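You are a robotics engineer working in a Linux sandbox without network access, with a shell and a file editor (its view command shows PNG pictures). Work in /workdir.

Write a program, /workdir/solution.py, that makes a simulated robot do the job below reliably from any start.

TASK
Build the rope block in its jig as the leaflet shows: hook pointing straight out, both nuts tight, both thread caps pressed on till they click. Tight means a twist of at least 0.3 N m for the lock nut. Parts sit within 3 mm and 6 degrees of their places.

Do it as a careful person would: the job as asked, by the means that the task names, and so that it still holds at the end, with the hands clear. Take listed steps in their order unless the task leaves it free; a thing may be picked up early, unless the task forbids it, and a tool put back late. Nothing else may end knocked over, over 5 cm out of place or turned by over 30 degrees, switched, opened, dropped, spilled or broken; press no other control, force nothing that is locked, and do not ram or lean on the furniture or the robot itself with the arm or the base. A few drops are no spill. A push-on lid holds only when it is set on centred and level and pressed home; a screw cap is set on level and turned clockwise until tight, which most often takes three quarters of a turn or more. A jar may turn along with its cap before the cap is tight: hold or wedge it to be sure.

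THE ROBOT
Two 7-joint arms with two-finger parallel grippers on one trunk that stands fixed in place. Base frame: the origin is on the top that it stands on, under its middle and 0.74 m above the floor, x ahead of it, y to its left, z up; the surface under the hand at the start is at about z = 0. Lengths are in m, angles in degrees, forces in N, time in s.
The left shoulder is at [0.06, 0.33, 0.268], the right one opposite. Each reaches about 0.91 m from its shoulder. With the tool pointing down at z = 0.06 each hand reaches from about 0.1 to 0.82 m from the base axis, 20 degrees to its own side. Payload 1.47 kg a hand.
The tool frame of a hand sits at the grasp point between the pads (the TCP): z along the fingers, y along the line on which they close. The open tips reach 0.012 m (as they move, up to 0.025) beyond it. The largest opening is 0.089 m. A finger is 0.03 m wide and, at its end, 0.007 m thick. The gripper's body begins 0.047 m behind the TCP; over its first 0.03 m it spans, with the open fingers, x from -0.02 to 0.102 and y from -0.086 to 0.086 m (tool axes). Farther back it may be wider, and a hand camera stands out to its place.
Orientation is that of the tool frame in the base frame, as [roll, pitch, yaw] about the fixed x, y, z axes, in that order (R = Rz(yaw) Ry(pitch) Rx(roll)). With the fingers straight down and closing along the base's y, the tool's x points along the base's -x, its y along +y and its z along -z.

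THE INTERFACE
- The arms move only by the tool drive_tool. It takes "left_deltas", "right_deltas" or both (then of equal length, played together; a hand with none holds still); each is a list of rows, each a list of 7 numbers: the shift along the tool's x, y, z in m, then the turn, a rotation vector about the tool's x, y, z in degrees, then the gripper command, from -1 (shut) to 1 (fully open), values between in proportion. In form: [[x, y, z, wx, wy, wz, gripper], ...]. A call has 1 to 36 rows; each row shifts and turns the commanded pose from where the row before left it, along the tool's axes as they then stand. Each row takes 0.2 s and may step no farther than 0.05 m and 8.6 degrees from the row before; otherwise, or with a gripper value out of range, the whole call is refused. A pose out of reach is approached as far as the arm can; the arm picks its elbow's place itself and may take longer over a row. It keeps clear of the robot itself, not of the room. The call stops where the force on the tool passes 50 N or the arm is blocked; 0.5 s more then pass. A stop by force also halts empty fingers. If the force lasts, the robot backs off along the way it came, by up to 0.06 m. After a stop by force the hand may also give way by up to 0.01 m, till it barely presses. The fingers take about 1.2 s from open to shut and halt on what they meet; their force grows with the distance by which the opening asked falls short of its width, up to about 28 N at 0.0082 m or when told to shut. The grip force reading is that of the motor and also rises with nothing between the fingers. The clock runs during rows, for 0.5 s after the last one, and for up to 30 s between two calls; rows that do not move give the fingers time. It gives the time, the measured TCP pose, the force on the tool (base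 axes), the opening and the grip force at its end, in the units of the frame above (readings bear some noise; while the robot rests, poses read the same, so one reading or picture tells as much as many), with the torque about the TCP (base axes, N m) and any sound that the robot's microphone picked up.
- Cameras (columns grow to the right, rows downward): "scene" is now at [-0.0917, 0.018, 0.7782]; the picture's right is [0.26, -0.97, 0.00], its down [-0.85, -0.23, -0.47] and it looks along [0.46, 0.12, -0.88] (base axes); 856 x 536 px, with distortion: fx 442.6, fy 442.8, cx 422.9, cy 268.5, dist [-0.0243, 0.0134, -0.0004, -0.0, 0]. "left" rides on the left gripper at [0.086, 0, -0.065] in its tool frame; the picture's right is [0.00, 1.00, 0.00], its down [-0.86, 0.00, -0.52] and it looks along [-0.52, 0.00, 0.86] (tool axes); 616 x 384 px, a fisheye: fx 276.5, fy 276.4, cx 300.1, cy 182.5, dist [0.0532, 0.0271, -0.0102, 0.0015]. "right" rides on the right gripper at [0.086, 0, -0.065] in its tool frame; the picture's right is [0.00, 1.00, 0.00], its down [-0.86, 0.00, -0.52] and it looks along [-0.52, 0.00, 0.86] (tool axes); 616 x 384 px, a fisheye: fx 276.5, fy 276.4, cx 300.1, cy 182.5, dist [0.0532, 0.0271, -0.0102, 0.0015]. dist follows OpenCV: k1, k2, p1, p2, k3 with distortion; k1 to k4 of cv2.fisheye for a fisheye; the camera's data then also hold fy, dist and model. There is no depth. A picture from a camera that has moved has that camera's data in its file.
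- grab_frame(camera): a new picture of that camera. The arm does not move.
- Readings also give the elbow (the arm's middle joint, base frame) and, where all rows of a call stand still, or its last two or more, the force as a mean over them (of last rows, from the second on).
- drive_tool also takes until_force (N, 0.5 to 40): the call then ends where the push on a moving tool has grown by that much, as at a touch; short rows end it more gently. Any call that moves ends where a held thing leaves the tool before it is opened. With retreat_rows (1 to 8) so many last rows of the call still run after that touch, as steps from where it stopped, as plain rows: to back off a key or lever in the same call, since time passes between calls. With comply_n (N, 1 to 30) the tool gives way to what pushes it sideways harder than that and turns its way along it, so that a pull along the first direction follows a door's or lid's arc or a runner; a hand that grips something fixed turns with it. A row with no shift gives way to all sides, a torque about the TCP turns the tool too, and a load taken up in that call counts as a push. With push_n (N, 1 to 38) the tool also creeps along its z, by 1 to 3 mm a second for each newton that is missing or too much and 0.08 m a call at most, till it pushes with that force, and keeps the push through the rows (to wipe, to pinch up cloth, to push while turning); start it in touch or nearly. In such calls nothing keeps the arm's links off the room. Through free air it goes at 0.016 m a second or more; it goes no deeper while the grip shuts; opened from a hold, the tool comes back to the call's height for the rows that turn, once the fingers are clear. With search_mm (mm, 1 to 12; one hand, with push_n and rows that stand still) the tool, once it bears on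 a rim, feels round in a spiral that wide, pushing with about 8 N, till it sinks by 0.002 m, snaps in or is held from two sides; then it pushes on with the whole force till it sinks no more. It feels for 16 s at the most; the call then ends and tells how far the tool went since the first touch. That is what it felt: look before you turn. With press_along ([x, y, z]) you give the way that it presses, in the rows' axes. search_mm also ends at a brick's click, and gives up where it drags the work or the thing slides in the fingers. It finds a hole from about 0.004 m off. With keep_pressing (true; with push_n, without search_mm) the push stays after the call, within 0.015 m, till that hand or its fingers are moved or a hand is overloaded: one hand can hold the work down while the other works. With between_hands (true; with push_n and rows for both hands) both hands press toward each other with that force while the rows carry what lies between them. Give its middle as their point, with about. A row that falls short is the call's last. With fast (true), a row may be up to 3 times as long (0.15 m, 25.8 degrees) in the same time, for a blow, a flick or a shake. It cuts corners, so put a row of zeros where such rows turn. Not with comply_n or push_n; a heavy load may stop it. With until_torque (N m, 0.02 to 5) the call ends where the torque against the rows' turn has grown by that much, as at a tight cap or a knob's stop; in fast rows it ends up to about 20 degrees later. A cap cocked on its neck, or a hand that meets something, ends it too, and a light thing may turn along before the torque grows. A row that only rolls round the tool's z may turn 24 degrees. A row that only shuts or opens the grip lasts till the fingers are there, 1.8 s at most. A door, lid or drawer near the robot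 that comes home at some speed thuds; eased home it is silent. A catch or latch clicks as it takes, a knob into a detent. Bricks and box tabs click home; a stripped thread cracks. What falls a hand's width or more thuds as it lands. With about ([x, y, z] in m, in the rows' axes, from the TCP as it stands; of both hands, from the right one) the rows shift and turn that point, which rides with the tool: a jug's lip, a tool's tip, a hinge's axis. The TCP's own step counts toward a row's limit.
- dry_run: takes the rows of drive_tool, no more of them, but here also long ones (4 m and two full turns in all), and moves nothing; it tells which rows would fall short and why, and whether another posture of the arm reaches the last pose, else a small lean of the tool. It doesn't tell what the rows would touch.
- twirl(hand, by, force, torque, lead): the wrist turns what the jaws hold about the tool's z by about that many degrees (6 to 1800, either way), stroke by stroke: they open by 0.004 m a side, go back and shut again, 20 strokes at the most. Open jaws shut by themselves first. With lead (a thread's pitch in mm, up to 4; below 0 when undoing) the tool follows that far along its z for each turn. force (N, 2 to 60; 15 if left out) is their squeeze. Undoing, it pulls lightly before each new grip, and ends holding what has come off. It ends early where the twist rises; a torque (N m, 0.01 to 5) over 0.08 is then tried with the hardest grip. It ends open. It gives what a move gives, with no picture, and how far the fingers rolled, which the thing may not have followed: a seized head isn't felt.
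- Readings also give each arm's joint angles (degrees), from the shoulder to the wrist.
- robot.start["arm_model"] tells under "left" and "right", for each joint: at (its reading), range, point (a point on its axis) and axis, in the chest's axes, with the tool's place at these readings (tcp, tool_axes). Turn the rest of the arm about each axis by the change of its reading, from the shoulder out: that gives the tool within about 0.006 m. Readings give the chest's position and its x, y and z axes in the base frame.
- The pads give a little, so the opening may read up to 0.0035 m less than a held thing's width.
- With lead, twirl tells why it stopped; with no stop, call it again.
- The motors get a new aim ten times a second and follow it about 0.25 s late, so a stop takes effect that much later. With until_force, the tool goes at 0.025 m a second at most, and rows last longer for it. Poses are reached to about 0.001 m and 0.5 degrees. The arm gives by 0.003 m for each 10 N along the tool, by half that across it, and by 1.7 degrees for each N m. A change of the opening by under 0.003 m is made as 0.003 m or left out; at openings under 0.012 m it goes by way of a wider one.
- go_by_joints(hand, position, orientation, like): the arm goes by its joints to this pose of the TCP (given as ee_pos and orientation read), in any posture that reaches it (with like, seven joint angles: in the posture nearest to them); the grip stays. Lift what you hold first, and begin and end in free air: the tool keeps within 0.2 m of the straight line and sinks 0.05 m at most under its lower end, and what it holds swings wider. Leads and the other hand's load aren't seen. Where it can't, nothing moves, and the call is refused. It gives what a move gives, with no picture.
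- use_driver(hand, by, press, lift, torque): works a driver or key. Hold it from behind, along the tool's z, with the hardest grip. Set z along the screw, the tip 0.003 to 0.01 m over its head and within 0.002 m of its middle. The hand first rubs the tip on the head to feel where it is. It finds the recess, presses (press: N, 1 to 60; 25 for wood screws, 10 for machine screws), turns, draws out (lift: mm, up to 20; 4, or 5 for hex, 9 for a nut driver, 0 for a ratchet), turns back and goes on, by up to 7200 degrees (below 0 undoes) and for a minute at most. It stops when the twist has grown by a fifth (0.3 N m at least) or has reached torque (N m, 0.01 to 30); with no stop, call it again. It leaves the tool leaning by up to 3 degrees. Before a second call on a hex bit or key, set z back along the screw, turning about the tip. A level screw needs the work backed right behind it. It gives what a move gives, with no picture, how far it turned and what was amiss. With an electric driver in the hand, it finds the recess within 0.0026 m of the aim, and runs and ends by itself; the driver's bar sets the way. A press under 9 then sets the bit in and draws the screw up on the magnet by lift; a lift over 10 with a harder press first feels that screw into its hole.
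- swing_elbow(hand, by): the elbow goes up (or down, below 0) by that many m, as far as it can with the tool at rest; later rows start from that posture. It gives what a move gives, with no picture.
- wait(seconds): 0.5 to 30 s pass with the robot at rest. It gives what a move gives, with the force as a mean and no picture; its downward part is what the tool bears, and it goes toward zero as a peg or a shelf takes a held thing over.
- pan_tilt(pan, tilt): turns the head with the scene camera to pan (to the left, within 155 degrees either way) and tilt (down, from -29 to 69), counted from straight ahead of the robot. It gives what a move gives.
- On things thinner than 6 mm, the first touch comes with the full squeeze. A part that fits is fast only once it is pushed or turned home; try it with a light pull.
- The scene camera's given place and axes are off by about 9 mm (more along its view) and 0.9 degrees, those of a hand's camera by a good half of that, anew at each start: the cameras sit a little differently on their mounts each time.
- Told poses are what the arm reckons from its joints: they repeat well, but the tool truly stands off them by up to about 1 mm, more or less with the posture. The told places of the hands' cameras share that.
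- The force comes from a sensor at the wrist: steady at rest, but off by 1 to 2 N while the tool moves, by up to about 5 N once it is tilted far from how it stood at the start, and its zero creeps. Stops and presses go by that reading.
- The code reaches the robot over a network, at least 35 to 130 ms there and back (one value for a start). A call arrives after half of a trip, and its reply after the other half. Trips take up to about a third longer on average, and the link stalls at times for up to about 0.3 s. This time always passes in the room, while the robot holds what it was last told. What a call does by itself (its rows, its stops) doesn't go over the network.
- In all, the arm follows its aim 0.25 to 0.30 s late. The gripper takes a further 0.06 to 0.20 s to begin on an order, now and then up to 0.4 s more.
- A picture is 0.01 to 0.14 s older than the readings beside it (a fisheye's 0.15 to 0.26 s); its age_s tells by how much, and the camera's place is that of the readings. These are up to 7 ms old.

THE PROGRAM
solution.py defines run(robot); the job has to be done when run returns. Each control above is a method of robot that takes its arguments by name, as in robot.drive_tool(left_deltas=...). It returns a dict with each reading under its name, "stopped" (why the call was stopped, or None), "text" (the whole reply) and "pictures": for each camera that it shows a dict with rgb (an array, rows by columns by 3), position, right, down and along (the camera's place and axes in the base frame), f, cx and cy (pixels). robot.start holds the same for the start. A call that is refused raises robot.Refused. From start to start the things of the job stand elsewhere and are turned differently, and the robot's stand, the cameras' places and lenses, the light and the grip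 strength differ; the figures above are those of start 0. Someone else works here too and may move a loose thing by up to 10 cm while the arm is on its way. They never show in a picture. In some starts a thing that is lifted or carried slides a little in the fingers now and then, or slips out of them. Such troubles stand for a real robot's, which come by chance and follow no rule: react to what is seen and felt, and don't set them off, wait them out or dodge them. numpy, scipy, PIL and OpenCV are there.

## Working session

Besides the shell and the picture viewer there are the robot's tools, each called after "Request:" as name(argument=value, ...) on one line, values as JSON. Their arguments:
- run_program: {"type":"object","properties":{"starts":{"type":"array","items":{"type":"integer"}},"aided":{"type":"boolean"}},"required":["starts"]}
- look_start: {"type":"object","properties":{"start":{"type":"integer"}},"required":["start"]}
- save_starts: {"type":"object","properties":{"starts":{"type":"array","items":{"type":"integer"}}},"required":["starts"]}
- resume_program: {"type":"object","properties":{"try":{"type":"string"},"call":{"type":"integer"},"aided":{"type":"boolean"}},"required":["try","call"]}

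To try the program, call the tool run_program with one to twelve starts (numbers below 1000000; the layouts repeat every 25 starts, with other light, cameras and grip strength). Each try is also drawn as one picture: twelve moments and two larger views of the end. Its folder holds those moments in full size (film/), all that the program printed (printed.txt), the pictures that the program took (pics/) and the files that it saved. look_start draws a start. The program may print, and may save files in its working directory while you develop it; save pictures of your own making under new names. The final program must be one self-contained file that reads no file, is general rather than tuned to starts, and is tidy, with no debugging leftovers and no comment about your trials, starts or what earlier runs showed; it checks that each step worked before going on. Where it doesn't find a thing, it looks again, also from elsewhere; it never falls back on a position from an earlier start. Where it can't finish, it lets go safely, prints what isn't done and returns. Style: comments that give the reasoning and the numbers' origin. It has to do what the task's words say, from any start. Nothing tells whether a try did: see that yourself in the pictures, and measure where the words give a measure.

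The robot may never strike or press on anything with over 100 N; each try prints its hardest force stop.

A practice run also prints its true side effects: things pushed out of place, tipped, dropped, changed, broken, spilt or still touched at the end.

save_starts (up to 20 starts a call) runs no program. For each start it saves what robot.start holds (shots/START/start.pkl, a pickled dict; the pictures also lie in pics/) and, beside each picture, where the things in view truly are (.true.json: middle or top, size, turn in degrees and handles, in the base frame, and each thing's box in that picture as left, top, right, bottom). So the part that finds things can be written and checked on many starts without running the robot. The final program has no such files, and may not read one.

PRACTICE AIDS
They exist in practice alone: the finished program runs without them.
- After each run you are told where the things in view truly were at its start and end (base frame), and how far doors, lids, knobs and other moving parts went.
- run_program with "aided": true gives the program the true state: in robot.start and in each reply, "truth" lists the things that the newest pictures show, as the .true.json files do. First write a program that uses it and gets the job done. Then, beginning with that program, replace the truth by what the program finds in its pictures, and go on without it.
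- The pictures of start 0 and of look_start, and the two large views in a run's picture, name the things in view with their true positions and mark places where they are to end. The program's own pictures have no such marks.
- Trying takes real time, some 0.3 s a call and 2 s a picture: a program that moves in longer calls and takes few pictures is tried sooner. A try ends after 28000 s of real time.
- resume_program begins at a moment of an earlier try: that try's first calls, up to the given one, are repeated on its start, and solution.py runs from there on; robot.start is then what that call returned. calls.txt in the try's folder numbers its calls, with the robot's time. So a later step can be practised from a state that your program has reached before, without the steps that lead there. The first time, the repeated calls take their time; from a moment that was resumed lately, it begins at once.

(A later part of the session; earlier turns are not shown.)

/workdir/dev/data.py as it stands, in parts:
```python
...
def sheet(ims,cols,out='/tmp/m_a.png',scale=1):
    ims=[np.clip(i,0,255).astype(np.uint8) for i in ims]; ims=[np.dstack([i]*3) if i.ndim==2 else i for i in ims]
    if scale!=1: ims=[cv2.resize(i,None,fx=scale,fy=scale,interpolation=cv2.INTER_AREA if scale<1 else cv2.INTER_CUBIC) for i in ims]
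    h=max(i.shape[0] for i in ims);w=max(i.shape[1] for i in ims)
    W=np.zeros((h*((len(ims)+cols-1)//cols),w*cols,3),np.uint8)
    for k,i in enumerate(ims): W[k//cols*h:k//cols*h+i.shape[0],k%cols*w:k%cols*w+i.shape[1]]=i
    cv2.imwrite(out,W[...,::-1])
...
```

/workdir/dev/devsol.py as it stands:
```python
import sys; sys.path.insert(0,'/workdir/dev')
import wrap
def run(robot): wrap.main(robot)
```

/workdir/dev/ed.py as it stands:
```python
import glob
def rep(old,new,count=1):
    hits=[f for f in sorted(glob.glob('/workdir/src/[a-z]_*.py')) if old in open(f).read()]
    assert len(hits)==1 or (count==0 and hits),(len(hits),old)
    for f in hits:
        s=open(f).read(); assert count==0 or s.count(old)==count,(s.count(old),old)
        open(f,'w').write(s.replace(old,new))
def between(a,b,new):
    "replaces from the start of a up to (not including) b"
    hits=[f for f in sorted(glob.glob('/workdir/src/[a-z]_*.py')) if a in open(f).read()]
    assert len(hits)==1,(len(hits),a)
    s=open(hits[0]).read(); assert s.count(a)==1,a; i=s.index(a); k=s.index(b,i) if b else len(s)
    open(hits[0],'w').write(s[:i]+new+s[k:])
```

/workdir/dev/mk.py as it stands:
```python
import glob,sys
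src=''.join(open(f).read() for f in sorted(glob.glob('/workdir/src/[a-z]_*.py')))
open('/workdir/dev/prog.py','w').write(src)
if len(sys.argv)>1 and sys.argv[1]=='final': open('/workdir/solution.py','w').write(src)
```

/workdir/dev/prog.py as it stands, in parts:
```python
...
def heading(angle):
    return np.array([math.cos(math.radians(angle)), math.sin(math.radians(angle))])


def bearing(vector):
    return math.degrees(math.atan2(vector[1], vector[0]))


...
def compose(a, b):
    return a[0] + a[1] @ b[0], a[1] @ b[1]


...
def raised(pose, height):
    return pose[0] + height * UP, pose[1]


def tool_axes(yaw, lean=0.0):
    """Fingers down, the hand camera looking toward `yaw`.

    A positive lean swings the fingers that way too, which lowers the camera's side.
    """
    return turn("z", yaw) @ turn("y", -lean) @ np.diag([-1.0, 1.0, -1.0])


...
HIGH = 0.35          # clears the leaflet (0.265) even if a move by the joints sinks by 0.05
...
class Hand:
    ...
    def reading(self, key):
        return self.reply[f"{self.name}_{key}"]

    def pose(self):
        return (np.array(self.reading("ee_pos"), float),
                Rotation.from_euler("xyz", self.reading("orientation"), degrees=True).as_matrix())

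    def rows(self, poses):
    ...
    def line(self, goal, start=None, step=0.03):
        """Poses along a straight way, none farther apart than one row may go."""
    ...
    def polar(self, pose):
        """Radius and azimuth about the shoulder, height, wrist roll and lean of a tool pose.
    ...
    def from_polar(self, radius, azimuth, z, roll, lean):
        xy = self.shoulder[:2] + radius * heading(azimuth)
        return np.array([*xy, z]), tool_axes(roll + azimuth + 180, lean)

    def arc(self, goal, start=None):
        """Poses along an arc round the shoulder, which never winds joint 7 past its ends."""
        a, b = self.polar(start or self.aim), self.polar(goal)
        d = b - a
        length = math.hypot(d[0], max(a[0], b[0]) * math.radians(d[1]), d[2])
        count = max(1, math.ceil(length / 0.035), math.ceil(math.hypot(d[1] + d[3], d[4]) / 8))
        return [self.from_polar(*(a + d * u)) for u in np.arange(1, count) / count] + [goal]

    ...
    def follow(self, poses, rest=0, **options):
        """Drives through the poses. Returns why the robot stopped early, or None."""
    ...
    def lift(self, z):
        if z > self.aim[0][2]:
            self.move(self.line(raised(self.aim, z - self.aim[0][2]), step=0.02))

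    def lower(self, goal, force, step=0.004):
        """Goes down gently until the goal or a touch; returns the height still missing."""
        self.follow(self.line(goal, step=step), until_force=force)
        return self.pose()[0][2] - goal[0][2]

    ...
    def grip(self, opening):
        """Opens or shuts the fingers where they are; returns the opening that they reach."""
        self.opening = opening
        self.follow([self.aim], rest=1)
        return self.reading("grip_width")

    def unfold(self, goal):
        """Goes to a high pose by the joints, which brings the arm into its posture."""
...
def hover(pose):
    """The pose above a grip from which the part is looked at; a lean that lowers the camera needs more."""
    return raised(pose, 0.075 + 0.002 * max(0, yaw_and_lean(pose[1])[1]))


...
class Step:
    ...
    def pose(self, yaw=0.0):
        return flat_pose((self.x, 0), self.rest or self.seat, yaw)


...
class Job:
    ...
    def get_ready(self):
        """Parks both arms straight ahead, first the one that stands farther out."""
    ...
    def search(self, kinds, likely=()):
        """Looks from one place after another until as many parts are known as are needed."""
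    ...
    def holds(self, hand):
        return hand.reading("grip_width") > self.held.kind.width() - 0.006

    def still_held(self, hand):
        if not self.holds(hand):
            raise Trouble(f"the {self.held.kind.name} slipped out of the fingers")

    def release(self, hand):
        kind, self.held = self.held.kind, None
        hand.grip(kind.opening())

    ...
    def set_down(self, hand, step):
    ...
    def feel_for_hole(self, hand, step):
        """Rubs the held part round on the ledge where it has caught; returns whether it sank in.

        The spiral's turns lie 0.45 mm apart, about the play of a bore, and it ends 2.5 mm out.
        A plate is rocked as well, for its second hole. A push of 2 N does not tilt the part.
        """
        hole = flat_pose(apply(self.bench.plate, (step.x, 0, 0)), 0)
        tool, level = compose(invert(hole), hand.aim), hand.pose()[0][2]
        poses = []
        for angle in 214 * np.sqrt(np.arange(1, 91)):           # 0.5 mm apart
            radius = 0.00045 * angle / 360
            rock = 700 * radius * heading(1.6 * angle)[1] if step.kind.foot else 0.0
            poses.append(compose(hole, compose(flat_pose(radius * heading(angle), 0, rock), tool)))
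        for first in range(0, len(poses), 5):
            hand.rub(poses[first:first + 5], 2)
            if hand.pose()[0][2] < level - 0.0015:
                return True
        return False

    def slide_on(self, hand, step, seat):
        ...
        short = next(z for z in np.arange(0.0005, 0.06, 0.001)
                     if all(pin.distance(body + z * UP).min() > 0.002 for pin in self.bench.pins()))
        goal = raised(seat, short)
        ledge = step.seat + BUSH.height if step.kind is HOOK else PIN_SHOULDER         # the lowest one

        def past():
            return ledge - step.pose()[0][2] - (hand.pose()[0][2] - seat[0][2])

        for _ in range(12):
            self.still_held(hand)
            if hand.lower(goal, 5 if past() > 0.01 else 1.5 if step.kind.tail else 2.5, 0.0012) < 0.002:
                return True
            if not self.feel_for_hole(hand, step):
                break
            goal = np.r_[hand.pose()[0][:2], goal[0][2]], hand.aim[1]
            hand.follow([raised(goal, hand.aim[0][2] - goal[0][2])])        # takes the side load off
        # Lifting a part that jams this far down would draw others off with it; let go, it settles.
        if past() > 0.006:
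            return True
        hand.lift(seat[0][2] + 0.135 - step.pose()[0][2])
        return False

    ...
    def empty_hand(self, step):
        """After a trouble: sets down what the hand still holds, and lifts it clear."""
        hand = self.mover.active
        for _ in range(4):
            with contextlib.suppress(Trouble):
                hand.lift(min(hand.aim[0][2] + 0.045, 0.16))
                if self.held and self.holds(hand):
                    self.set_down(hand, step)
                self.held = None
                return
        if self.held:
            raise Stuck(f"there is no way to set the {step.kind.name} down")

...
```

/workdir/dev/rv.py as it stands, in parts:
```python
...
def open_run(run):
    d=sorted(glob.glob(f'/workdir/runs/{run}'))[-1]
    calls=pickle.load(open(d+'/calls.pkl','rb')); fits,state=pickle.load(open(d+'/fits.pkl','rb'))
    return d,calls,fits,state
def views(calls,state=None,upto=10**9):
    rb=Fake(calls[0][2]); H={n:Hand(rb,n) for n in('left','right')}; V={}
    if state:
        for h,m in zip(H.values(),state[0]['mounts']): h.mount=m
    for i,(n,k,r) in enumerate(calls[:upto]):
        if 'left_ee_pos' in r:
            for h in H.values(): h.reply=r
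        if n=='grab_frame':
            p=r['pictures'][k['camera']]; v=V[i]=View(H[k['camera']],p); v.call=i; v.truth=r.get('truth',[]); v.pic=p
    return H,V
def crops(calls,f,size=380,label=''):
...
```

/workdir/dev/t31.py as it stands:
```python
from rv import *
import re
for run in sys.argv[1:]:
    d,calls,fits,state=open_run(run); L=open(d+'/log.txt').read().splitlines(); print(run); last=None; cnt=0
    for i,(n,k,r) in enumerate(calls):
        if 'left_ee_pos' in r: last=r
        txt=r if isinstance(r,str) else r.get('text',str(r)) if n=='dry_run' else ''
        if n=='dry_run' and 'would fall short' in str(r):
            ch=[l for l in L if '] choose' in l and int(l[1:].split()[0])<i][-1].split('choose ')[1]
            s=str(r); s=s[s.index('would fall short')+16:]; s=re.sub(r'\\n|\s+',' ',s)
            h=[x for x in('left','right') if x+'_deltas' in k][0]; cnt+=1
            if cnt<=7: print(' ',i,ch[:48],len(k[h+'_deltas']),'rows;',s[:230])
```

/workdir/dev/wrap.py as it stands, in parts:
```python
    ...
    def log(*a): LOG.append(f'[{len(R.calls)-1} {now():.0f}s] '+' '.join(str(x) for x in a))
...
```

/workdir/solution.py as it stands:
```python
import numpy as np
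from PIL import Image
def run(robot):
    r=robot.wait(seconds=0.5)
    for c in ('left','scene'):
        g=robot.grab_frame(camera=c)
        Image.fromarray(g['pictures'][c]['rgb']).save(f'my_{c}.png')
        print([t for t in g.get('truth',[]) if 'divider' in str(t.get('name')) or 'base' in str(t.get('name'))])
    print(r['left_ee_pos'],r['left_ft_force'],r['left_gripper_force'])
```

```bash
cd /workdir && cp dev/devsol.py solution.py && cat > dev/t40.py <<'E'
import glob,re,sys
for d in sorted(glob.glob('/workdir/runs/02[4-9]_*')+glob.glob('/workdir/runs/03*')):
    try: L=open(d+'/log.txt').read().splitlines()
    except Exception: continue
    step=None; seq=[]
    def out():
        if seq and any(s[0]=='L' and s[2]>2.5 and s[1]>2 for s in seq): print(d[-12:],step,' '.join(f"p{s[2]:.1f}({s[3]})" if s[0]=='L' else s[1] for s in seq))
    for l in L:
        m=re.search(r'===== (.*) on the (\w+) pin at (\d+)',l)
        if m: out(); seq=[]; step=m[1][:6]+m[3]; seat=int(m[3]); ledge=16 if m[1]=='hook' else 74-seat; on=False
        if 'measure_pins' in l: on=True
        if 'seated' in l or '!!' in l: on=False
        m=re.search(r'lower (-?[\d.]+) F\[(.*?)\]',l)
        if m and step and on and seat<70: f=[float(x) for x in m[2].split(',')]; seq.append(('L',float(m[1]),ledge-float(m[1]),f'{(f[0]**2+f[1]**2)**.5:.1f}'))
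        m=re.search(r'feel_for_hole (\w)',l)
        if m: seq.append(('F',m[1]))
    out()
E
python3 dev/t40.py | cut -c1-200
```

```text
025_start304 hook32 p1.1(0.4) p1.4(0.4) p1.7(0.2) p2.3(0.4) p2.5(0.1) p3.0(0.4) p3.5(0.3) p3.1(0.9) p3.4(0.2) p11.7(0.5) p11.7(0.7) p11.8(0.5) p11.9(0.9) p12.0(0.7) p11.7(2.9) p11.8(2.4) p12.0(1.0) p1
025_start304 spacer52 p16.5(0.3) p16.5(0.5) p16.7(0.6) p16.9(0.6) p16.9(0.2) p17.0(0.3) p17.1(0.4) p17.0(0.9) p17.1(0.6) p17.1(1.0) p16.2(0.6) p16.8(1.2) p17.0(0.8) p17.0(0.3) p16.9(1.2) p17.0(0.7) p1
025_start308 divide28 p14.0(1.3) p13.7(1.8) p14.4(0.5) p13.4(1.0) p14.2(0.5) p14.3(1.1) p14.3(0.9) p12.7(3.3) p14.3(0.9) p14.5(1.4) p14.5(0.6) p14.4(1.6) p14.8(0.7) p13.9(1.2) p14.3(1.0) p14.9(1.2) p1
025_start308 hook32 p1.1(0.1) p1.2(0.1) p1.5(0.4) p1.5(0.4) p1.8(0.4) p1.9(0.2) p2.4(0.1) p1.7(0.1) p2.8(0.7) p1.9(0.6) p3.0(0.5) p2.0(0.1) p3.3(0.5) p2.3(0.8) p3.3(0.2) p13.1(0.7) p13.2(0.2) p13.8(0.
025_start309 spacer12 p11.1(0.2) p62.4(0.4)
025_start315 spacer12 p10.7(0.1) p61.9(0.1)
025_start315 divide28 p3.1(0.5) p3.4(0.6) p45.3(0.4)
025_start317 divide28 p2.2(0.3) p19.8(0.5) p45.3(0.4)
025_start317 brass 32 p0.6(0.9) p0.7(0.8) p2.9(0.2) p0.8(0.3) p41.4(0.1)
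025_start320 hook32 p0.6(0.6) p0.9(1.4) p1.1(0.6) p1.7(0.8) p1.8(0.7) p2.8(0.6) p2.9(0.9) p2.2(0.6) p3.8(0.7) p2.6(0.6) p4.2(0.7) p2.6(0.8) p4.3(0.5) p2.4(0.5) p4.3(0.5) p9.3(0.5) p9.7(0.7) p9.3(0.8) 
028_start404 divide28 p3.6(0.3) T p46.3(0.1)
028_start404 brass 32 p1.6(0.6) T p11.6(0.9) T p16.6(1.1) T p21.4(1.0) T p29.4(1.3) T p34.3(0.4) T p38.6(1.5) T p42.6(3.2)
028_start411 divide48 p23.7(0.1) T p26.3(1.8)
028_start412 spacer12 p11.6(0.3) T p62.8(0.3)
028_start412 divide48 p2.0(0.6) T p5.0(0.3) T p8.4(0.9) T p11.4(0.6) T p14.2(0.6) T p15.9(0.8) T p18.6(1.1) T p21.4(0.9) T p24.3(1.0)
028_start412 spacer52 p1.9(0.8) T p11.5(0.6) T p22.4(0.6)
028_start414 divide28 p-19.5(0.4) T p-11.7(0.6) T p-3.7(0.2) T p0.0(0.5) F p46.4(0.5) p45.8(0.5) p-14.3(0.5) T p-8.1(1.4) T p0.9(2.3) T p6.5(2.2) T p9.6(2.8) T p11.2(3.1) T p12.9(2.8) T p17.4(3.7) T p
028_start414 hook32 p0.1(0.2) T p6.9(0.1) T p16.2(0.4)
028_start414 divide48 p14.9(1.1) T p21.1(0.8) T p26.5(0.9)
028_start417 divide28 p3.0(0.7) T p47.2(0.3)
028_start419 hook32 p12.1(0.6) T p17.0(4.4)
028_start420 brass 32 p2.5(0.3) T p13.9(1.6) T p25.1(1.4) T p35.7(1.9) T p40.8(1.7)
028_start420 divide48 p2.2(0.9) T p21.6(0.6) T p25.7(0.9)
028_start422 sheave12 p16.5(0.3) T p63.1(0.4)
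028_start422 divide48 p2.5(0.5) T p9.6(1.0) T p18.6(0.6) T p21.3(0.8) T p25.1(1.3)
028_start422 spacer52 p2.3(0.9) T p14.9(0.3) T p18.8(0.7) T p22.0(0.6)
028_start423 sheave12 p18.2(0.2) T p62.3(0.3)
028_start423 divide28 p36.7(0.4) T p45.2(0.4)
028_start423 spacer52 p3.4(2.4) T p20.5(0.7)
030_start403 divide28 p2.9(0.8) T p47.5(0.8)
030_start403 hook32 p-0.4(0.8) T p6.4(1.2) T p15.0(1.1)
030_start403 spacer52 p2.3(0.6) T p9.4(0.2) T p21.1(2.1)
030_start405 divide28 p43.8(0.1) T p46.0(0.1)
030_start405 sheave52 p2.7(1.7) T p9.1(2.0) T p22.2(3.3)
030_start409 divide28 p1.3(0.4) T p5.2(2.9) T p8.0(1.6) T p11.5(2.9) T p22.7(3.7) T p38.6(3.4) T p45.7(6.2)
030_start409 divide48 p1.1(0.8) T p6.0(2.2) T p8.9(3.1) T p10.6(3.9) T p20.4(3.5) T p25.4(5.2)
030_start414 divide48 p13.0(0.7) T p25.3(1.0)
030_start414 sheave52 p18.3(0.3) T p22.0(0.4)
030_start416 divide48 p0.6(0.8) T p4.5(3.2) T p9.8(3.8) T
030_start417 divide28 p2.6(0.6) T p14.2(1.2) T p45.7(0.4)
030_start418 divide48 p1.3(0.1) T p21.5(0.4) T p25.5(2.3)
```

```bash
cd /workdir/dev && python3 - <<'E'
from ed import *
between('''        for _ in range(12):
            self.still_held(hand)''','''        hand.lift(seat[0][2] + 0.135''','''        for _ in range(12):
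            self.still_held(hand)
            # A catch reads up to 4 mm past its ledge; whatever comes later is only friction.
            free = past() > 0.005
            if hand.lower(goal, 5 if free else 1.5 if step.kind.tail else 2.5, 0.0012) < 0.002 or free:
                return True         # one that still jams will settle when it is let go
            if past() <= 0.005:
                if not self.feel_for_hole(hand, step):
                    break
                goal = np.r_[hand.pose()[0][:2], goal[0][2]], hand.aim[1]
                hand.follow([raised(goal, hand.aim[0][2] - goal[0][2])])        # takes the side load off
        self.still_held(hand)
''')
rep('''            hand.rub(poses[first:first + 5], 2)
''','''            hand.rub(poses[first:first + 5], 2)
            self.still_held(hand)
''')
rep('''        hand = self.mover.active
        for _ in range(4):
            with contextlib.suppress(Trouble):
                hand.lift(min(hand.aim[0][2] + 0.045, 0.16))
                if self.held and self.holds(hand):
                    self.set_down(hand, step)
                self.held = None
                return
''','''        hand = self.mover.active
        for _ in range(4):
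            with contextlib.suppress(Trouble):
                if self.held and not self.holds(hand):
                    self.release(hand)      # the empty fingers may have shut on a pin
                hand.lift(min(hand.aim[0][2] + 0.045, 0.16))
                if self.held:
                    self.set_down(hand, step)
                return
''')
from rv import *
d,calls,fits,state=open_run('030_start417')
for i in range(336,385):
    n,k,r=calls[i]
    if 'left_ee_pos' in r and n!='wait': print(i,n,r['left_ee_pos'],r['left_orientation'],r['left_joint angles'],r['left_elbow'])
    elif n=='dry_run': print(i,n,r.get('left hand would fall short','ok')[:150])
E
```

```text
338 drive_tool [0.36, 0.3286, 0.3503] [-179.8, 0.0, 0.0] [0.1, -34.4, 0.2, 127.7, -0.1, 86.7, 0.3] [-0.0621, 0.33, 0.5389]
339 go_by_joints [0.36, 0.3286, 0.3503] [-179.8, 0.0, 0.0] [0.1, -34.4, 0.2, 127.7, -0.1, 86.7, 0.3] [-0.0621, 0.33, 0.5389]
340 go_by_joints [0.3601, 0.33, 0.3499] [-179.8, 0.0, 3.6] [-0.8, -34.4, 0.7, 127.7, 0.2, 86.7, 3.3] [-0.062, 0.3279, 0.5389]
341 go_by_joints [0.3601, 0.3299, 0.35] [-180.0, -0.1, 3.6] [60.8, -9.4, -52.6, 102.8, 172.4, -83.0, -166.9] [0.0882, 0.3649, 0.5621]
342 dry_run row 10 (row 10: the arm would meet the robot's body; short by 0.017 m and 1.0 degrees; no clear posture reaches the last pose from here; it does with 
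343 go_by_joints [0.3599, 0.3301, 0.3497] [179.9, 0.1, 3.4] [-0.5, -34.4, 0.3, 127.7, 0.2, 86.8, 3.2] [-0.0622, 0.3288, 0.54]
344 go_by_joints [0.3599, 0.3297, 0.3499] [179.9, 0.1, -0.2] [0.4, -34.4, -0.3, 127.7, -0.1, 86.8, 0.0] [-0.062, 0.3309, 0.5389]
345 go_by_joints [0.3599, 0.33, 0.3498] [179.9, 0.1, 3.4] [-0.5, -34.4, 0.3, 127.7, 0.3, 86.8, 3.2] [-0.0618, 0.3289, 0.5391]
346 go_by_joints [0.36, 0.3303, 0.3507] [180.0, 0.0, 3.8] [-88.5, -22.7, 65.5, 103.7, -159.4, -86.4, 157.7] [0.1051, 0.2359, 0.5469]
347 dry_run row 8 (row 8: the arm would meet the robot's body; short by 0.007 m and 0.0 degrees; no clear posture reaches the last pose from here; it does with th
348 go_by_joints [0.3596, 0.3294, 0.3494] [-179.8, 0.1, 3.6] [0.7, -34.5, -0.3, 127.8, -0.3, 86.7, 4.1] [-0.0622, 0.332, 0.5389]
349 go_by_joints [0.3597, 0.33, 0.3501] [-179.9, 0.1, -0.1] [0.1, -34.4, 0.0, 127.7, -0.1, 86.8, 0.0] [-0.0621, 0.3301, 0.5388]
350 go_by_joints [0.3597, 0.3129, 0.3503] [-179.8, 0.1, -0.1] [3.1, -34.3, 0.2, 127.6, 0.0, 86.8, 3.2] [-0.062, 0.3361, 0.5399]
351 dry_run ok
352 drive_tool [0.168, 0.3242, 0.1609] [179.8, 27.9, -0.1] [2.5, -48.3, -1.1, 165.5, 0.2, 90.7, 1.8] [-0.1241, 0.339, 0.5021]
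355 dry_run row 5, 6, 7, 8 (row 5: the arm would meet the robot's body; short by 0.017 m and 0.0 degrees; another posture of the arm reaches the last pose)
356 drive_tool [0.3598, 0.3132, 0.35] [-179.8, 0.3, 0.0] [2.8, -34.1, 0.4, 127.5, 0.1, 86.9, 3.0] [-0.0609, 0.335, 0.5401]
357 go_by_joints [0.3595, 0.3296, 0.3498] [-179.9, 0.2, -0.1] [0.1, -34.3, 0.0, 127.6, -0.1, 86.9, 0.1] [-0.062, 0.33, 0.5399]
358 go_by_joints [0.3596, 0.3299, 0.3497] [-179.8, 0.3, 4.1] [-0.9, -34.3, 0.7, 127.6, 0.3, 86.9, 3.8] [-0.062, 0.3278, 0.54]
359 go_by_joints [0.3593, 0.3299, 0.3502] [179.9, 0.1, 4.0] [56.9, -8.6, -49.8, 102.7, 173.5, -83.0, -167.7] [0.0879, 0.361, 0.5631]
360 dry_run ok
361 drive_tool [0.1656, 0.3228, 0.1616] [179.8, 28.1, -0.1] [85.8, -30.4, -69.1, 150.1, 162.9, -70.0, -143.9] [0.099, 0.4649, 0.5301]
364 dry_run row 5, 6, 7, 8 (row 5: the arm would meet the robot's body; short by 0.017 m and 0.0 degrees; another posture of the arm reaches the last pose)
365 drive_tool [0.3606, 0.3299, 0.35] [179.9, 0.1, 4.1] [91.3, -25.2, -65.8, 104.0, 157.2, -87.2, -147.0] [0.1099, 0.4339, 0.5422]
366 go_by_joints [0.3604, 0.33, 0.3496] [-180.0, 0.0, 4.1] [0.9, -34.4, -0.6, 127.8, -0.4, 86.6, 4.6] [-0.0623, 0.3329, 0.539]
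367 go_by_joints [0.3605, 0.3301, 0.3496] [-179.9, 0.1, 0.2] [0.1, -34.3, 0.0, 127.7, -0.1, 86.6, 0.3] [-0.0618, 0.3302, 0.5399]
368 go_by_joints [0.3605, 0.3303, 0.3495] [-179.9, 0.1, 4.1] [-0.8, -34.3, 0.6, 127.8, 0.3, 86.6, 3.8] [-0.0621, 0.328, 0.5399]
369 go_by_joints [0.3603, 0.3301, 0.3499] [179.9, -0.1, 4.3] [-92.6, -26.9, 65.2, 104.4, -155.6, -87.8, 153.3] [0.1131, 0.2191, 0.5388]
370 dry_run row 9 (row 9: the arm would meet the robot's body; short by 0.034 m and 4.0 degrees; another posture of the arm reaches the last pose)
371 go_by_joints [0.3597, 0.3295, 0.3499] [-180.0, -0.2, 4.3] [-0.1, -34.7, 0.2, 128.0, 0.1, 86.5, 4.4] [-0.0629, 0.3301, 0.5391]
372 go_by_joints [0.3599, 0.3298, 0.3498] [-180.0, -0.1, -25.3] [0.6, -34.5, -0.4, 127.9, -0.2, 86.5, -25.0] [-0.0632, 0.332, 0.5388]
373 go_by_joints [0.3598, 0.3298, 0.35] [179.9, -0.1, -25.3] [-60.0, -9.2, 52.0, 102.8, -172.5, -82.9, 145.4] [0.0878, 0.2961, 0.5621]
374 dry_run row 10 (row 10: the arm would meet the robot's body; short by 0.02 m and 1.0 degrees; another posture of the arm reaches the last pose)
375 go_by_joints [0.3601, 0.3305, 0.3497] [179.9, 0.0, -25.4] [-0.3, -34.4, 0.1, 127.7, 0.2, 86.7, -25.6] [-0.0621, 0.3289, 0.54]
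376 go_by_joints [0.36, 0.3303, 0.3495] [179.9, 0.1, 0.1] [-0.6, -34.4, 0.3, 127.8, 0.3, 86.7, -0.3] [-0.0617, 0.3279, 0.539]
377 go_by_joints [0.359, 0.3013, 0.3499] [179.9, 0.1, -30.0] [5.8, -34.3, -0.3, 127.6, -0.1, 86.8, -24.3] [-0.061, 0.3431, 0.5399]
378 dry_run ok
379 drive_tool [0.1655, 0.3202, 0.161] [-179.7, 27.9, -29.9] [9.4, -51.2, 8.8, 166.7, -1.1, 91.0, -16.4] [-0.1339, 0.3541, 0.492]
382 dry_run row 5, 6, 7, 8 (row 5: the arm would meet the robot's body; short by 0.018 m and 0.0 degrees; another posture of the arm reaches the last pose)
383 dry_run row 9 (row 9: the arm would meet the robot's body; short by 0.0 m and 6.0 degrees; no clear posture reaches the last pose from here; it does with the 
384 drive_tool [0.3588, 0.3014, 0.3506] [-180.0, 0.0, -30.0] [6.3, -34.5, -0.6, 127.7, -0.3, 86.7, -24.1] [-0.0621, 0.344, 0.539]
```

```bash
cd /workdir && python3 dev/mk.py && cat > solution.py <<'E'
import sys; sys.path.insert(0,'/workdir/dev')
from prog import *
import re
def run(robot):
    j=Job(robot); j.get_ready(); L=j.hands[0]; out=[]
    spot=L.shoulder[:2]+0.102*heading(-4)
    def test(h,way):
        some=[way[i] for i in np.unique(np.linspace(0,len(way)-1,36).round().astype(int))]
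        r=robot.dry_run(left_deltas=h.rows(some)); s=r.get('left hand would fall short')
        if not s: return 'ok'
        n=int(re.search(r'row (\d+)',s)[1]); p=h.polar(some[n-1])
        return f"r{p[0]*100:.0f}z{p[2]*100:.0f}{'B' if 'body' in s else 'J'}{'a' if 'another' in s else 'n'}"
    for h in (j.flipped[0],j.flipped[1],L):
        for roll in ((0,45,90,135) if h.flip==1 else (0,-45,-90,-135) if h.flip else (0,60,-60,100,-100)):
            high=h.from_polar(0.3,0,HIGH,roll,0)
            if L.reading('joint angles')[5]<0: L.unfold(L.aim)
            L.unfold(high); h.unfold(high); line=f'flip {h.flip} roll {roll}: '
            for lean in ((0,5,10,15,20,28) if abs(roll)<70 else (0,-10,-20,-30,-40,10,20,28)):
                axes=tool_axes(-4+180+roll,lean); shift=float(np.clip(lean/1500,-.008,.008))
                g=(np.r_[spot,.005]-axes@[shift,0,.0254],axes); P=h.polar(g)
                a=h.from_polar(.2,P[1],.12,*P[3:]); b=h.from_polar(.16,P[1],P[2]+.025,*P[3:]); c=raised(g,.025)
                way=h.arc(a)+h.arc(b,a)+h.line(c,b,.015)+h.line(g,c,.013)
                t=test(h,way)
                if t=='ok': t+='/'+test(h,way+h.line(raised(g,.1),g,.012))
                line+=f' {lean}:{t}'
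            out.append(line)
    open('probe.txt','w').write('\n'.join(out)); print('\n'.join(out))
E
```

```text
(no output)
```

Request:
run_program(starts=[417], aided=true)

```text
start 417: the program ran to its end; ended at 147 s after 136 calls; force stops 0; side effects: none; picture: runs/032_start417/film.png
truly, at the start (base frame, m): rope sheave middle [0.205, 0.475, 0.008], turned -19.0 degrees; rope sheave middle [0.122, 0.0, 0.008], turned 82.0 degrees; rope sheave middle [0.097, 0.188, 0.008], turned -135.0 degrees; divider plate middle [0.2, -0.273, 0.016], turned -90.0 degrees; black spacer middle [0.162, 0.322, 0.008], turned 91.0 degrees; divider plate middle [0.29, -0.273, 0.016], turned -90.0 degrees; black spacer middle [0.269, 0.194, 0.008], turned 39.0 degrees; top cheek plate middle [0.38, -0.273, 0.017], turned -90.0 degrees; brass hook bush middle [0.357, 0.115, 0.008], turned 151.0 degrees; lifting hook middle [0.404, 0.23, 0.008], turned 3.0 degrees; lock nut middle [0.471, 0.348, 0.006], turned 34.0 degrees; thread cap middle [0.238, -0.157, 0.008], turned 163.0 degrees; lock nut middle [0.219, 0.196, 0.006], turned -103.0 degrees; thread cap middle [0.388, 0.163, 0.008], turned 103.0 degrees; block leaflet middle [0.583, -0.053, 0.133], turned -93.0 degrees; pinned cheek plate middle [0.25, 0.004, 0.051], turned -90.0 degrees
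truly, at the end (base frame, m): rope sheave middle [0.205, 0.475, 0.008], turned -19.0 degrees; rope sheave middle [0.122, 0.0, 0.008], turned 82.0 degrees; rope sheave middle [0.097, 0.188, 0.008], turned -135.0 degrees; divider plate middle [0.2, -0.273, 0.016], turned -90.0 degrees; black spacer middle [0.162, 0.322, 0.008], turned 91.0 degrees; divider plate middle [0.29, -0.273, 0.016], turned -90.0 degrees; black spacer middle [0.269, 0.194, 0.008], turned 39.0 degrees; top cheek plate middle [0.38, -0.273, 0.017], turned -90.0 degrees; brass hook bush middle [0.357, 0.115, 0.008], turned 151.0 degrees; lifting hook middle [0.404, 0.23, 0.008], turned 3.0 degrees; lock nut middle [0.471, 0.348, 0.006], turned 34.0 degrees; thread cap middle [0.238, -0.157, 0.008], turned 163.0 degrees; lock nut middle [0.219, 0.196, 0.006], turned -103.0 degrees; thread cap middle [0.388, 0.163, 0.008], turned 103.0 degrees; blue box spanner middle [0.28, -0.4, 0.054], turned 0.0 degrees; block leaflet middle [0.583, -0.053, 0.133], turned -93.0 degrees
flip 1 roll 0:  0:r12z6Bn 5:r12z6Bn 10:r10z6Bn 15:r10z6Bn 20:ok/ok 28:ok/ok
flip 1 roll 45:  0:r12z6Bn 5:r12z6Bn 10:r12z6Bn 15:r12z6Bn 20:r12z6Bn 28:r12z6Bn
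flip 1 roll 90:  0:r15z6Bn -10:r15z6Bn -20:r15z6Bn -30:r13z6Bn -40:r13z5Bn 10:r15z6Bn 20:r15z6Bn 28:r15z6Bn
flip 1 roll 135:  0:r12z6Bn -10:r12z6Bn -20:r12z6Bn -30:r12z6Bn -40:r12z5Bn 10:r13z6Bn 20:r15z6Bn 28:r15z6Bn
flip -1 roll 0:  0:r12z6Bn 5:r12z6Bn 10:r14z6Bn 15:r12z6Bn 20:ok/r10z6Ba 28:ok/r11z10Ba
flip -1 roll -45:  0:r12z6Bn 5:r13z6Bn 10:r13z6Bn 15:r13z6Bn 20:r12z6Bn 28:r12z6Bn
flip -1 roll -90:  0:r15z6Bn -10:r15z6Bn -20:r15z6Bn -30:r15z6Bn -40:r13z5Bn 10:r16z6Bn 20:r15z6Bn 28:r13z6Bn
flip -1 roll -135:  0:r12z6Bn -10:r12z6Bn -20:r12z6Bn -30:r12z6Bn -40:r12z5Bn 10:r15z6Bn 20:r19z10Bn 28:r20z12Bn
flip 0 roll 0:  0:r16z6Jn 5:r13z6Jn 10:r11z6Jn 15:r10z6Bn 20:ok/ok 28:ok/ok
flip 0 roll 60:  0:r16z6Jn 5:r15z6Jn 10:r13z6Jn 15:r13z6Bn 20:r13z6Bn 28:r13z6Bn
flip 0 roll -60:  0:r16z6Jn 5:r15z6Jn 10:r13z6Jn 15:r13z6Bn 20:r13z6Bn 28:r13z6Bn
flip 0 roll 100:  0:r16z6Jn -10:r15z6Bn -20:r13z6Bn -30:r15z6Bn -40:r13z5Bn 10:r16z6Jn 20:r16z6Jn 28:r16z6Bn
flip 0 roll -100:  0:r16z6Jn -10:r15z6Bn -20:r13z6Bn -30:r13z6Bn -40:r13z5Bn 10:r16z6Jn 20:r15z6Bn 28:r15z6Bn
```

```bash
cd /workdir && cat > solution.py <<'E'
import sys; sys.path.insert(0,'/workdir/dev')
from prog import *
import re
def run(robot):
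    j=Job(robot); j.get_ready(); L=j.hands[0]; out=[]
    spot=L.shoulder[:2]+0.101*heading(-4)
    def test(h,way):
        some=[way[i] for i in np.unique(np.linspace(0,len(way)-1,36).round().astype(int))]
        r=robot.dry_run(left_deltas=h.rows(some)); s=r.get('left hand would fall short')
        if not s: return 'ok'
        n=int(re.search(r'row (\d+)',s)[1]); p=h.polar(some[n-1])
        return f"r{p[0]*100:.0f}z{p[2]*100:.0f}{'B' if 'body' in s else 'J'}{'a' if 'another' in s else 'n'}"
    for h in (L,j.flipped[0]):
        high=h.from_polar(0.3,0,HIGH,0,0); h.unfold(high)
        for op in (0.089,0.06,0.036,0.02):
            h.grip(op); line=f'flip {h.flip} op {op}: '
            for lean in (17,20,24,28):
                axes=tool_axes(-4+180,lean); shift=float(np.clip(lean/1500,-.008,.008))
                g=(np.r_[spot,.004]-axes@[shift,0,.0254],axes); P=h.polar(g)
                a=h.from_polar(.2,P[1],.12,*P[3:]); b=h.from_polar(.16,P[1],P[2]+.025,*P[3:]); c=raised(g,.025)
                t=test(h,h.arc(a)+h.arc(b,a)+h.line(c,b,.015)+h.line(g,c,.013))
                hv=hover(g); t+='/'+test(h,h.arc(hv)+h.line(g,hv,.02))
                hv=compose(g,(np.array([0,0,-.11]),np.eye(3))); t+='/'+test(h,h.arc(hv)+h.line(g,hv,.02))
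                line+=f' {lean}:{t}'
            out.append(line)
    print('\n'.join(out))
E
```

```text
(no output)
```

Request:
run_program(starts=[417], aided=true)

```text
start 417: the program ran to its end; ended at 43 s after 112 calls; force stops 0; side effects: none; picture: runs/033_start417/film.png
truly, at the start (base frame, m): rope sheave middle [0.205, 0.475, 0.008], turned -19.0 degrees; rope sheave middle [0.122, 0.0, 0.008], turned 82.0 degrees; rope sheave middle [0.097, 0.188, 0.008], turned -135.0 degrees; divider plate middle [0.2, -0.273, 0.016], turned -90.0 degrees; black spacer middle [0.162, 0.322, 0.008], turned 91.0 degrees; divider plate middle [0.29, -0.273, 0.016], turned -90.0 degrees; black spacer middle [0.269, 0.194, 0.008], turned 39.0 degrees; top cheek plate middle [0.38, -0.273, 0.017], turned -90.0 degrees; brass hook bush middle [0.357, 0.115, 0.008], turned 151.0 degrees; lifting hook middle [0.404, 0.23, 0.008], turned 3.0 degrees; lock nut middle [0.471, 0.348, 0.006], turned 34.0 degrees; thread cap middle [0.238, -0.157, 0.008], turned 163.0 degrees; lock nut middle [0.219, 0.196, 0.006], turned -103.0 degrees; thread cap middle [0.388, 0.163, 0.008], turned 103.0 degrees; block leaflet middle [0.583, -0.053, 0.133], turned -93.0 degrees; pinned cheek plate middle [0.25, 0.004, 0.051], turned -90.0 degrees
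truly, at the end (base frame, m): rope sheave middle [0.205, 0.475, 0.008], turned -19.0 degrees; rope sheave middle [0.122, 0.0, 0.008], turned 82.0 degrees; rope sheave middle [0.097, 0.188, 0.008], turned -135.0 degrees; divider plate middle [0.2, -0.273, 0.016], turned -90.0 degrees; black spacer middle [0.162, 0.322, 0.008], turned 91.0 degrees; divider plate middle [0.29, -0.273, 0.016], turned -90.0 degrees; black spacer middle [0.269, 0.194, 0.008], turned 39.0 degrees; top cheek plate middle [0.38, -0.273, 0.017], turned -90.0 degrees; brass hook bush middle [0.357, 0.115, 0.008], turned 151.0 degrees; lifting hook middle [0.404, 0.23, 0.008], turned 3.0 degrees; lock nut middle [0.471, 0.348, 0.006], turned 34.0 degrees; thread cap middle [0.238, -0.157, 0.008], turned 163.0 degrees; lock nut middle [0.219, 0.196, 0.006], turned -103.0 degrees; thread cap middle [0.388, 0.163, 0.008], turned 103.0 degrees; blue box spanner middle [0.28, -0.4, 0.054], turned 0.0 degrees; block leaflet middle [0.583, -0.053, 0.133], turned -93.0 degrees
flip 0 op 0.089:  17:ok/r10z7Bn/r10z3Bn 20:ok/ok/ok 24:ok/ok/ok 28:ok/ok/ok
flip 0 op 0.06:  17:ok/r10z7Bn/r10z3Bn 20:ok/ok/ok 24:ok/ok/ok 28:ok/ok/ok
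flip 0 op 0.036:  17:r10z6Bn/r10z10Bn/r10z3Bn 20:r10z6Ba/r10z9Ba/ok 24:ok/r10z10Ba/ok 28:ok/r11z9Ba/ok
flip 0 op 0.02:  17:r10z6Bn/r10z10Bn/r10z3Bn 20:r10z6Ba/r10z11Ba/ok 24:r10z6Ba/r10z10Ba/ok 28:r11z6Ba/r11z9Ba/ok
flip 1 op 0.089:  17:ok/r10z7Bn/r10z3Bn 20:ok/ok/ok 24:ok/ok/ok 28:ok/ok/ok
flip 1 op 0.06:  17:ok/r10z7Bn/r10z3Bn 20:ok/ok/ok 24:ok/ok/ok 28:ok/ok/ok
flip 1 op 0.036:  17:r10z6Bn/r10z10Bn/r10z3Bn 20:ok/r10z9Ba/ok 24:ok/r10z10Ba/ok 28:ok/r11z9Ba/ok
flip 1 op 0.02:  17:r10z6Bn/r10z10Bn/r10z3Bn 20:r10z6Ba/r10z11Ba/ok 24:r10z6Ba/r10z10Ba/ok 28:r11z6Ba/r11z9Ba/ok
```

```bash
cd /workdir && cp dev/devsol.py solution.py; sed -n '/divider plate on the main pin at 48/,/seated/p' runs/030_start418/log.txt | cut -c1-130 | awk 'NR<=26 || NR>NRX' NRX=$(( $(sed -n '/divider plate on the main pin at 48/,/seated/p' runs/030_start418/log.txt | wc -l) - 16 )); grep survey runs/030_start418/log.txt | cut -c1-600; echo; sed -n '/sheave on the main pin at 52/,/seated/p' runs/030_start405/log.txt | grep -v "fit" | cut -c1-130; python3 dev/t31.py 030_start405 030_start403 030_start418 | cut -c1-250
```

```text
[319 503s] ===== divider plate on the main pin at 48 mm
[326 514s]    fit measure [ 9.3  -2.28] -4.8 q 0.24
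[326 514s] drag divider plate [0.07 0.   0.  ] True
[330 517s]    fit measure [ 9.33 -2.18] -5.8 q 0.23
[330 517s] drag divider plate [0.07 0.   0.  ] True
[337 528s] look_at [0.15 0.  ] True
[343 535s] look_at [0.15 0.22] True
[350 546s] look_at [ 0.15 -0.22] True
[354 551s]    fit measure [ 9.23 -2.13] -0.2 q 0.21
[354 551s] drag divider plate [0.07 0.   0.  ] True
[358 554s]    fit measure [ 8.9  -1.81] 0.8 q 0.2
[358 554s] drag divider plate [0.07 0.   0.  ] True
[365 564s] look_at [0.15 0.  ] True
[371 573s] look_at [0.15 0.22] True
[378 584s] look_at [ 0.15 -0.22] True
[382 588s]    fit measure [ 9.63 -1.98] -3.7 q 0.23
[382 588s] drag divider plate [0.07 0.   0.  ] True
[386 591s]    fit measure [ 7.78 -0.77] -4.6 q 0.24
[386 591s] drag divider plate [0.07 0.   0.  ] True
[386 591s] !! divider plate on the main pin at 48 mm: no hand can get at a divider plate
[390 596s] look_at [ 0.19 -0.28] True
[394 600s]    fit measure [ 8.54 -1.8 ] -4.4 q 0.14
[394 600s] drag divider plate [0.07 0.   0.  ] True
[398 603s]    fit measure [ 9.03 -1.24] -3.7 q 0.19
[398 603s] drag divider plate [0.07 0.   0.  ] True
[405 613s] look_at [0.15 0.  ] True
[626 887s]    fit measure [0.03 0.57] -1.1 q 1.0
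[629 891s] lower 3.5 F[-0.5, 0.0, 1.7] M[0.03, -0.04, 0.03]
[631 897s] drag divider plate [0.07 0.   0.  ] True
[631 897s] choose divider plate [ 0.271 -0.257] right [22, 19, 4, 71, 0]
[635 902s]    fit measure [ 0.82 -0.99] 0.0 q 1.0
[638 906s] lower 0.4 F[0.1, -0.2, 0.2] M[0.05, 0.02, -0.01]
[639 908s] grip 58.0
[648 916s]    fit measure_held [0.13 0.04] 0.5 q 0.97
[648 916s]    fit measure_pins [-0.97  0.26] 0.0 q 0.81
[651 925s] lower 24.7 F[-0.1, 0.0, -1.0] M[0.04, -0.02, 0.0]
[652 926s] feel_for_hole True
[654 931s] lower 4.5 F[0.3, -0.2, -1.1] M[0.04, -0.04, 0.0]
[655 933s] feel_for_hole True
[657 935s] lower 0.5 F[2.2, -0.6, -0.6] M[0.05, -0.08, 0.0]
[662 940s]    fit measure_pins [-0.24 -0.19] 0.2 q 0.81
[662 940s] seated divider plate on the main pin at 48 mm True
[104 139s]    fit survey [2.61 2.74] -0.8 q 0.54
[104 139s] survey [('divid', 0.282, -0.257, 0.88), ('divid', 0.199, -0.256, 0.85), ('top p', 0.38, -0.256, 0.85), ('space', 0.354, 0.268, 1.0), ('space', 0.32, 0.155, 0.97), ('sheav', 0.364, 0.013, 1.0), ('sheav', 0.096, -0.086, 1.0), ('sheav', 0.221, 0.33, 0.94), ('brass', 0.046, 0.201, 0.91), ('hook', 0.472, 0.325, 0.98), ('lock ', 0.376, -0.126, 1.0), ('lock ', 0.124, 0.12, 1.0), ('threa', 0.441, -0.134, 1.0), ('threa', 0.3, -0.142, 0.96)]

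[361 565s] ===== sheave on the main pin at 52 mm
[361 565s] choose sheave [0.064 0.219] left [11, -88, 3, -32, 20]
[366 577s] !! sheave on the main pin at 52 mm: the left arm cannot get there
[366 577s] choose sheave [0.064 0.219] right [55, 90, 3, 150, 20]
[370 589s] !! sheave on the main pin at 52 mm: the right arm cannot get there
[370 589s] choose sheave [0.064 0.219] left [11, -88, 2, -17, 10]
[374 600s] !! sheave on the main pin at 52 mm: the left arm cannot get there
[374 600s] choose sheave [0.064 0.219] left [11, -88, 3, -17, 28]
[387 633s] look_at [0.06 0.22] True
[387 633s] choose sheave [0.064 0.217] left [12, -89, 3, -46, 28]
[392 648s] !! sheave on the main pin at 52 mm: the left arm cannot get there
[392 648s] choose sheave [0.064 0.217] left [11, -88, 3, -17, 20]
[396 662s] !! sheave on the main pin at 52 mm: the left arm cannot get there
[396 662s] choose sheave [0.064 0.217] right [54, 90, 3, -60, -40]
[400 673s] !! sheave on the main pin at 52 mm: the right arm cannot get there
[400 673s] choose sheave [0.064 0.217] left [12, -90, 3, 120, -30]
[404 687s] !! sheave on the main pin at 52 mm: the left arm cannot get there
[404 687s] choose sheave [0.064 0.217] right [54, 90, 3, -60, -30]
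[408 701s] !! sheave on the main pin at 52 mm: the right arm cannot get there
[417 730s] lower 2.3 F[0.1, -0.6, -0.4] M[0.12, 0.02, 0.01]
[419 735s] drag sheave [ 0.035 -0.061  0.   ] True
[419 735s] choose sheave [0.099 0.157] left [17, -77, 2, 2, 10]
[426 745s] lower -0.0 F[0.4, -0.6, -0.2] M[0.1, 0.05, 0.01]
[427 747s] grip 55.9
[439 764s] lower 19.3 F[0.6, -1.6, -2.4] M[0.08, 0.03, 0.01]
[440 766s] feel_for_hole True
[442 768s] lower 12.9 F[0.7, -1.9, -2.7] M[0.07, 0.03, 0.01]
[443 770s] feel_for_hole True
[445 773s] lower -0.2 F[2.2, -2.5, -1.0] M[-0.01, -0.08, 0.02]
[450 778s] seated sheave on the main pin at 52 mm True
030_start405
  366 sheave [0.064 0.219] left [11, -88, 3, -32, 20] 18 rows; : row 13, 17 (row 13: the arm would meet the robot's body; short by 0.007 m and 2.0 degrees; another posture of the arm reaches the last pose)", 'left hand would fall short': "row 13, 17 
  370 sheave [0.064 0.219] right [55, 90, 3, 150, 20] 14 rows; : row 9, 10, 11, 12, 13 (row 9: the arm would meet the other arm; short by 0.03 m and 2.0 degrees; no clear posture reaches the last pose from here)', 'right hand would fall short': 'row 
  374 sheave [0.064 0.219] left [11, -88, 2, -17, 10] 18 rows; : row 13 (row 13: the arm would meet the robot's body; short by 0.012 m and 3.0 degrees; no clear posture reaches the last pose from here; it does with the tool turned by [4.0, 14.0, 3.0]
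  392 sheave [0.064 0.217] left [12, -89, 3, -46, 28] 18 rows; : row 12, 13, 14, 15, 16, 17 (row 12: the arm would meet the robot's body; short by 0.011 m and 3.0 degrees; another posture of the arm reaches the last pose)", 'left hand would fall shor
  396 sheave [0.064 0.217] left [11, -88, 3, -17, 20] 18 rows; : row 13 (row 13: the arm would meet the robot's body; short by 0.01 m and 2.0 degrees; another posture of the arm reaches the last pose)", 'left hand would fall short': "row 13 (row 13: 
  400 sheave [0.064 0.217] right [54, 90, 3, -60, -40] 15 rows; : row 9, 10, 11, 12, 13, 14 (row 9: the arm would meet the other arm; short by 0.011 m and 2.0 degrees; no clear posture reaches the last pose from here; it does with the tool turned by 
  404 sheave [0.064 0.217] left [12, -90, 3, 120, -30] 19 rows; : row 18 (row 18: the arm would meet the robot's body; short by 0.009 m and 2.0 degrees; no clear posture reaches the last pose from here; it does with the tool turned by [23.0, 13.0, 15
030_start403
  358 spacer [0.17  0.264] left [13, -31, 3, 1, 0] 5 rows; : row 3, 4, 5 (row 3: the arm would meet the robot's body; short by 0.015 m and 0.0 degrees; no clear posture reaches the last pose from here; it does with the tool turned by [13.0, -8.0, 0.0
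  365 spacer [0.166 0.265] left [12, -31, 3, 1, 10] 12 rows; : row 10 (row 10: the arm would meet the robot's body; short by 0.029 m and 3.0 degrees; another posture of the arm reaches the last pose)", 'left hand would fall short': "row 10 (row 10: t
030_start418
  191 brass bush [0.046 0.201] right [53, 92, 3, 43, - 11 rows; : row 5, 6, 7, 8, 9, 10 (row 5: the arm would meet the other arm; short by 0.008 m and 0.0 degrees; no clear posture reaches the last pose from here; it does with the tool turned by [15.
```

```bash
cd /workdir/dev && python3 - <<'E'
from rv import *
d,calls,fits,state=open_run('030_start418')
F=[f for f in fits if 319<f['calls'][0]<630 and f['who']=='measure']
for f in F[:3]+F[-3:]:
    c=f['calls'][0]; r=calls[c][2]
    print(c,f['start'][0].round(4),round(bearing(f['start'][1][:,0]),1),f['pose'][0].round(4),round(f['q'],2),[(t['centre'],t['yaw']) for t in r['truth'] if 'divider' in t['name']],calls[c-1][2]['right_ee_pos'],calls[c-1][2]['right_orientation'],calls[c-1][2]['right_grip_width'])
ims=[]
for f in (F[0],F[-2]):
    ims+=crops(calls,f); ims.append(list(calls[f['calls'][0]][2]['pictures'].values())[0]['rgb'])
sheet(ims,2)
E
sed -n '/^\[6[0-2][0-9] /p' /workdir/runs/030_start418/log.txt | cut -c1-120
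```

```text
326 [ 0.1994 -0.2893  0.014 ] 107.0 [ 0.1988 -0.2798  0.014 ] 0.24 [([0.2, -0.273, 0.016], -90.0), ([0.251, 0.004, 0.03], -90.0)] [0.1972, -0.2745, 0.17] [-179.9, 23.8, 22.1] 0.0
330 [ 0.1994 -0.2893  0.014 ] 107.0 [ 0.1987 -0.2798  0.014 ] 0.23 [([0.2, -0.273, 0.016], -90.0), ([0.251, 0.004, 0.03], -90.0)] [0.192, -0.2757, 0.1697] [-179.9, 23.8, 22.6] 0.0
354 [ 0.1986 -0.2889  0.014 ] 101.0 [ 0.199  -0.2794  0.014 ] 0.21 [([0.2, -0.273, 0.016], -90.0), ([0.251, 0.004, 0.03], -90.0)] [0.1967, -0.274, 0.1701] [180.0, 23.9, 22.5] 0.0
598 [ 0.1995 -0.289   0.014 ] 105.0 [ 0.1987 -0.2809  0.014 ] 0.28 [([0.2, -0.273, 0.016], -90.0), ([0.251, 0.004, 0.03], -90.0)] [0.1979, -0.2745, 0.1702] [-179.8, 23.9, 21.8] 0.0
602 [ 0.1995 -0.289   0.014 ] 105.0 [ 0.1987 -0.2795  0.014 ] 0.26 [([0.2, -0.273, 0.016], -90.0), ([0.251, 0.004, 0.03], -90.0)] [0.192, -0.2747, 0.1702] [-179.8, 23.9, 22.8] 0.0
626 [ 0.2003 -0.2567  0.014 ] -89.0 [ 0.2009 -0.2567  0.014 ] 1.0 [([0.2, -0.273, 0.016], -90.0), ([0.251, 0.004, 0.03], -90.0)] [0.1975, -0.2736, 0.1698] [-179.9, 23.8, 22.3] 0.0
[602 855s]    fit measure [ 9.4  -1.66] -2.7 q 0.26
[602 855s] drag divider plate [0.07 0.   0.  ] True
[609 865s] look_at [0.15 0.  ] True
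[615 872s] look_at [0.15 0.22] True
[622 882s] look_at [ 0.15 -0.22] True
[626 887s]    fit measure [0.03 0.57] -1.1 q 1.0
[629 891s] lower 3.5 F[-0.5, 0.0, 1.7] M[0.03, -0.04, 0.03]
```

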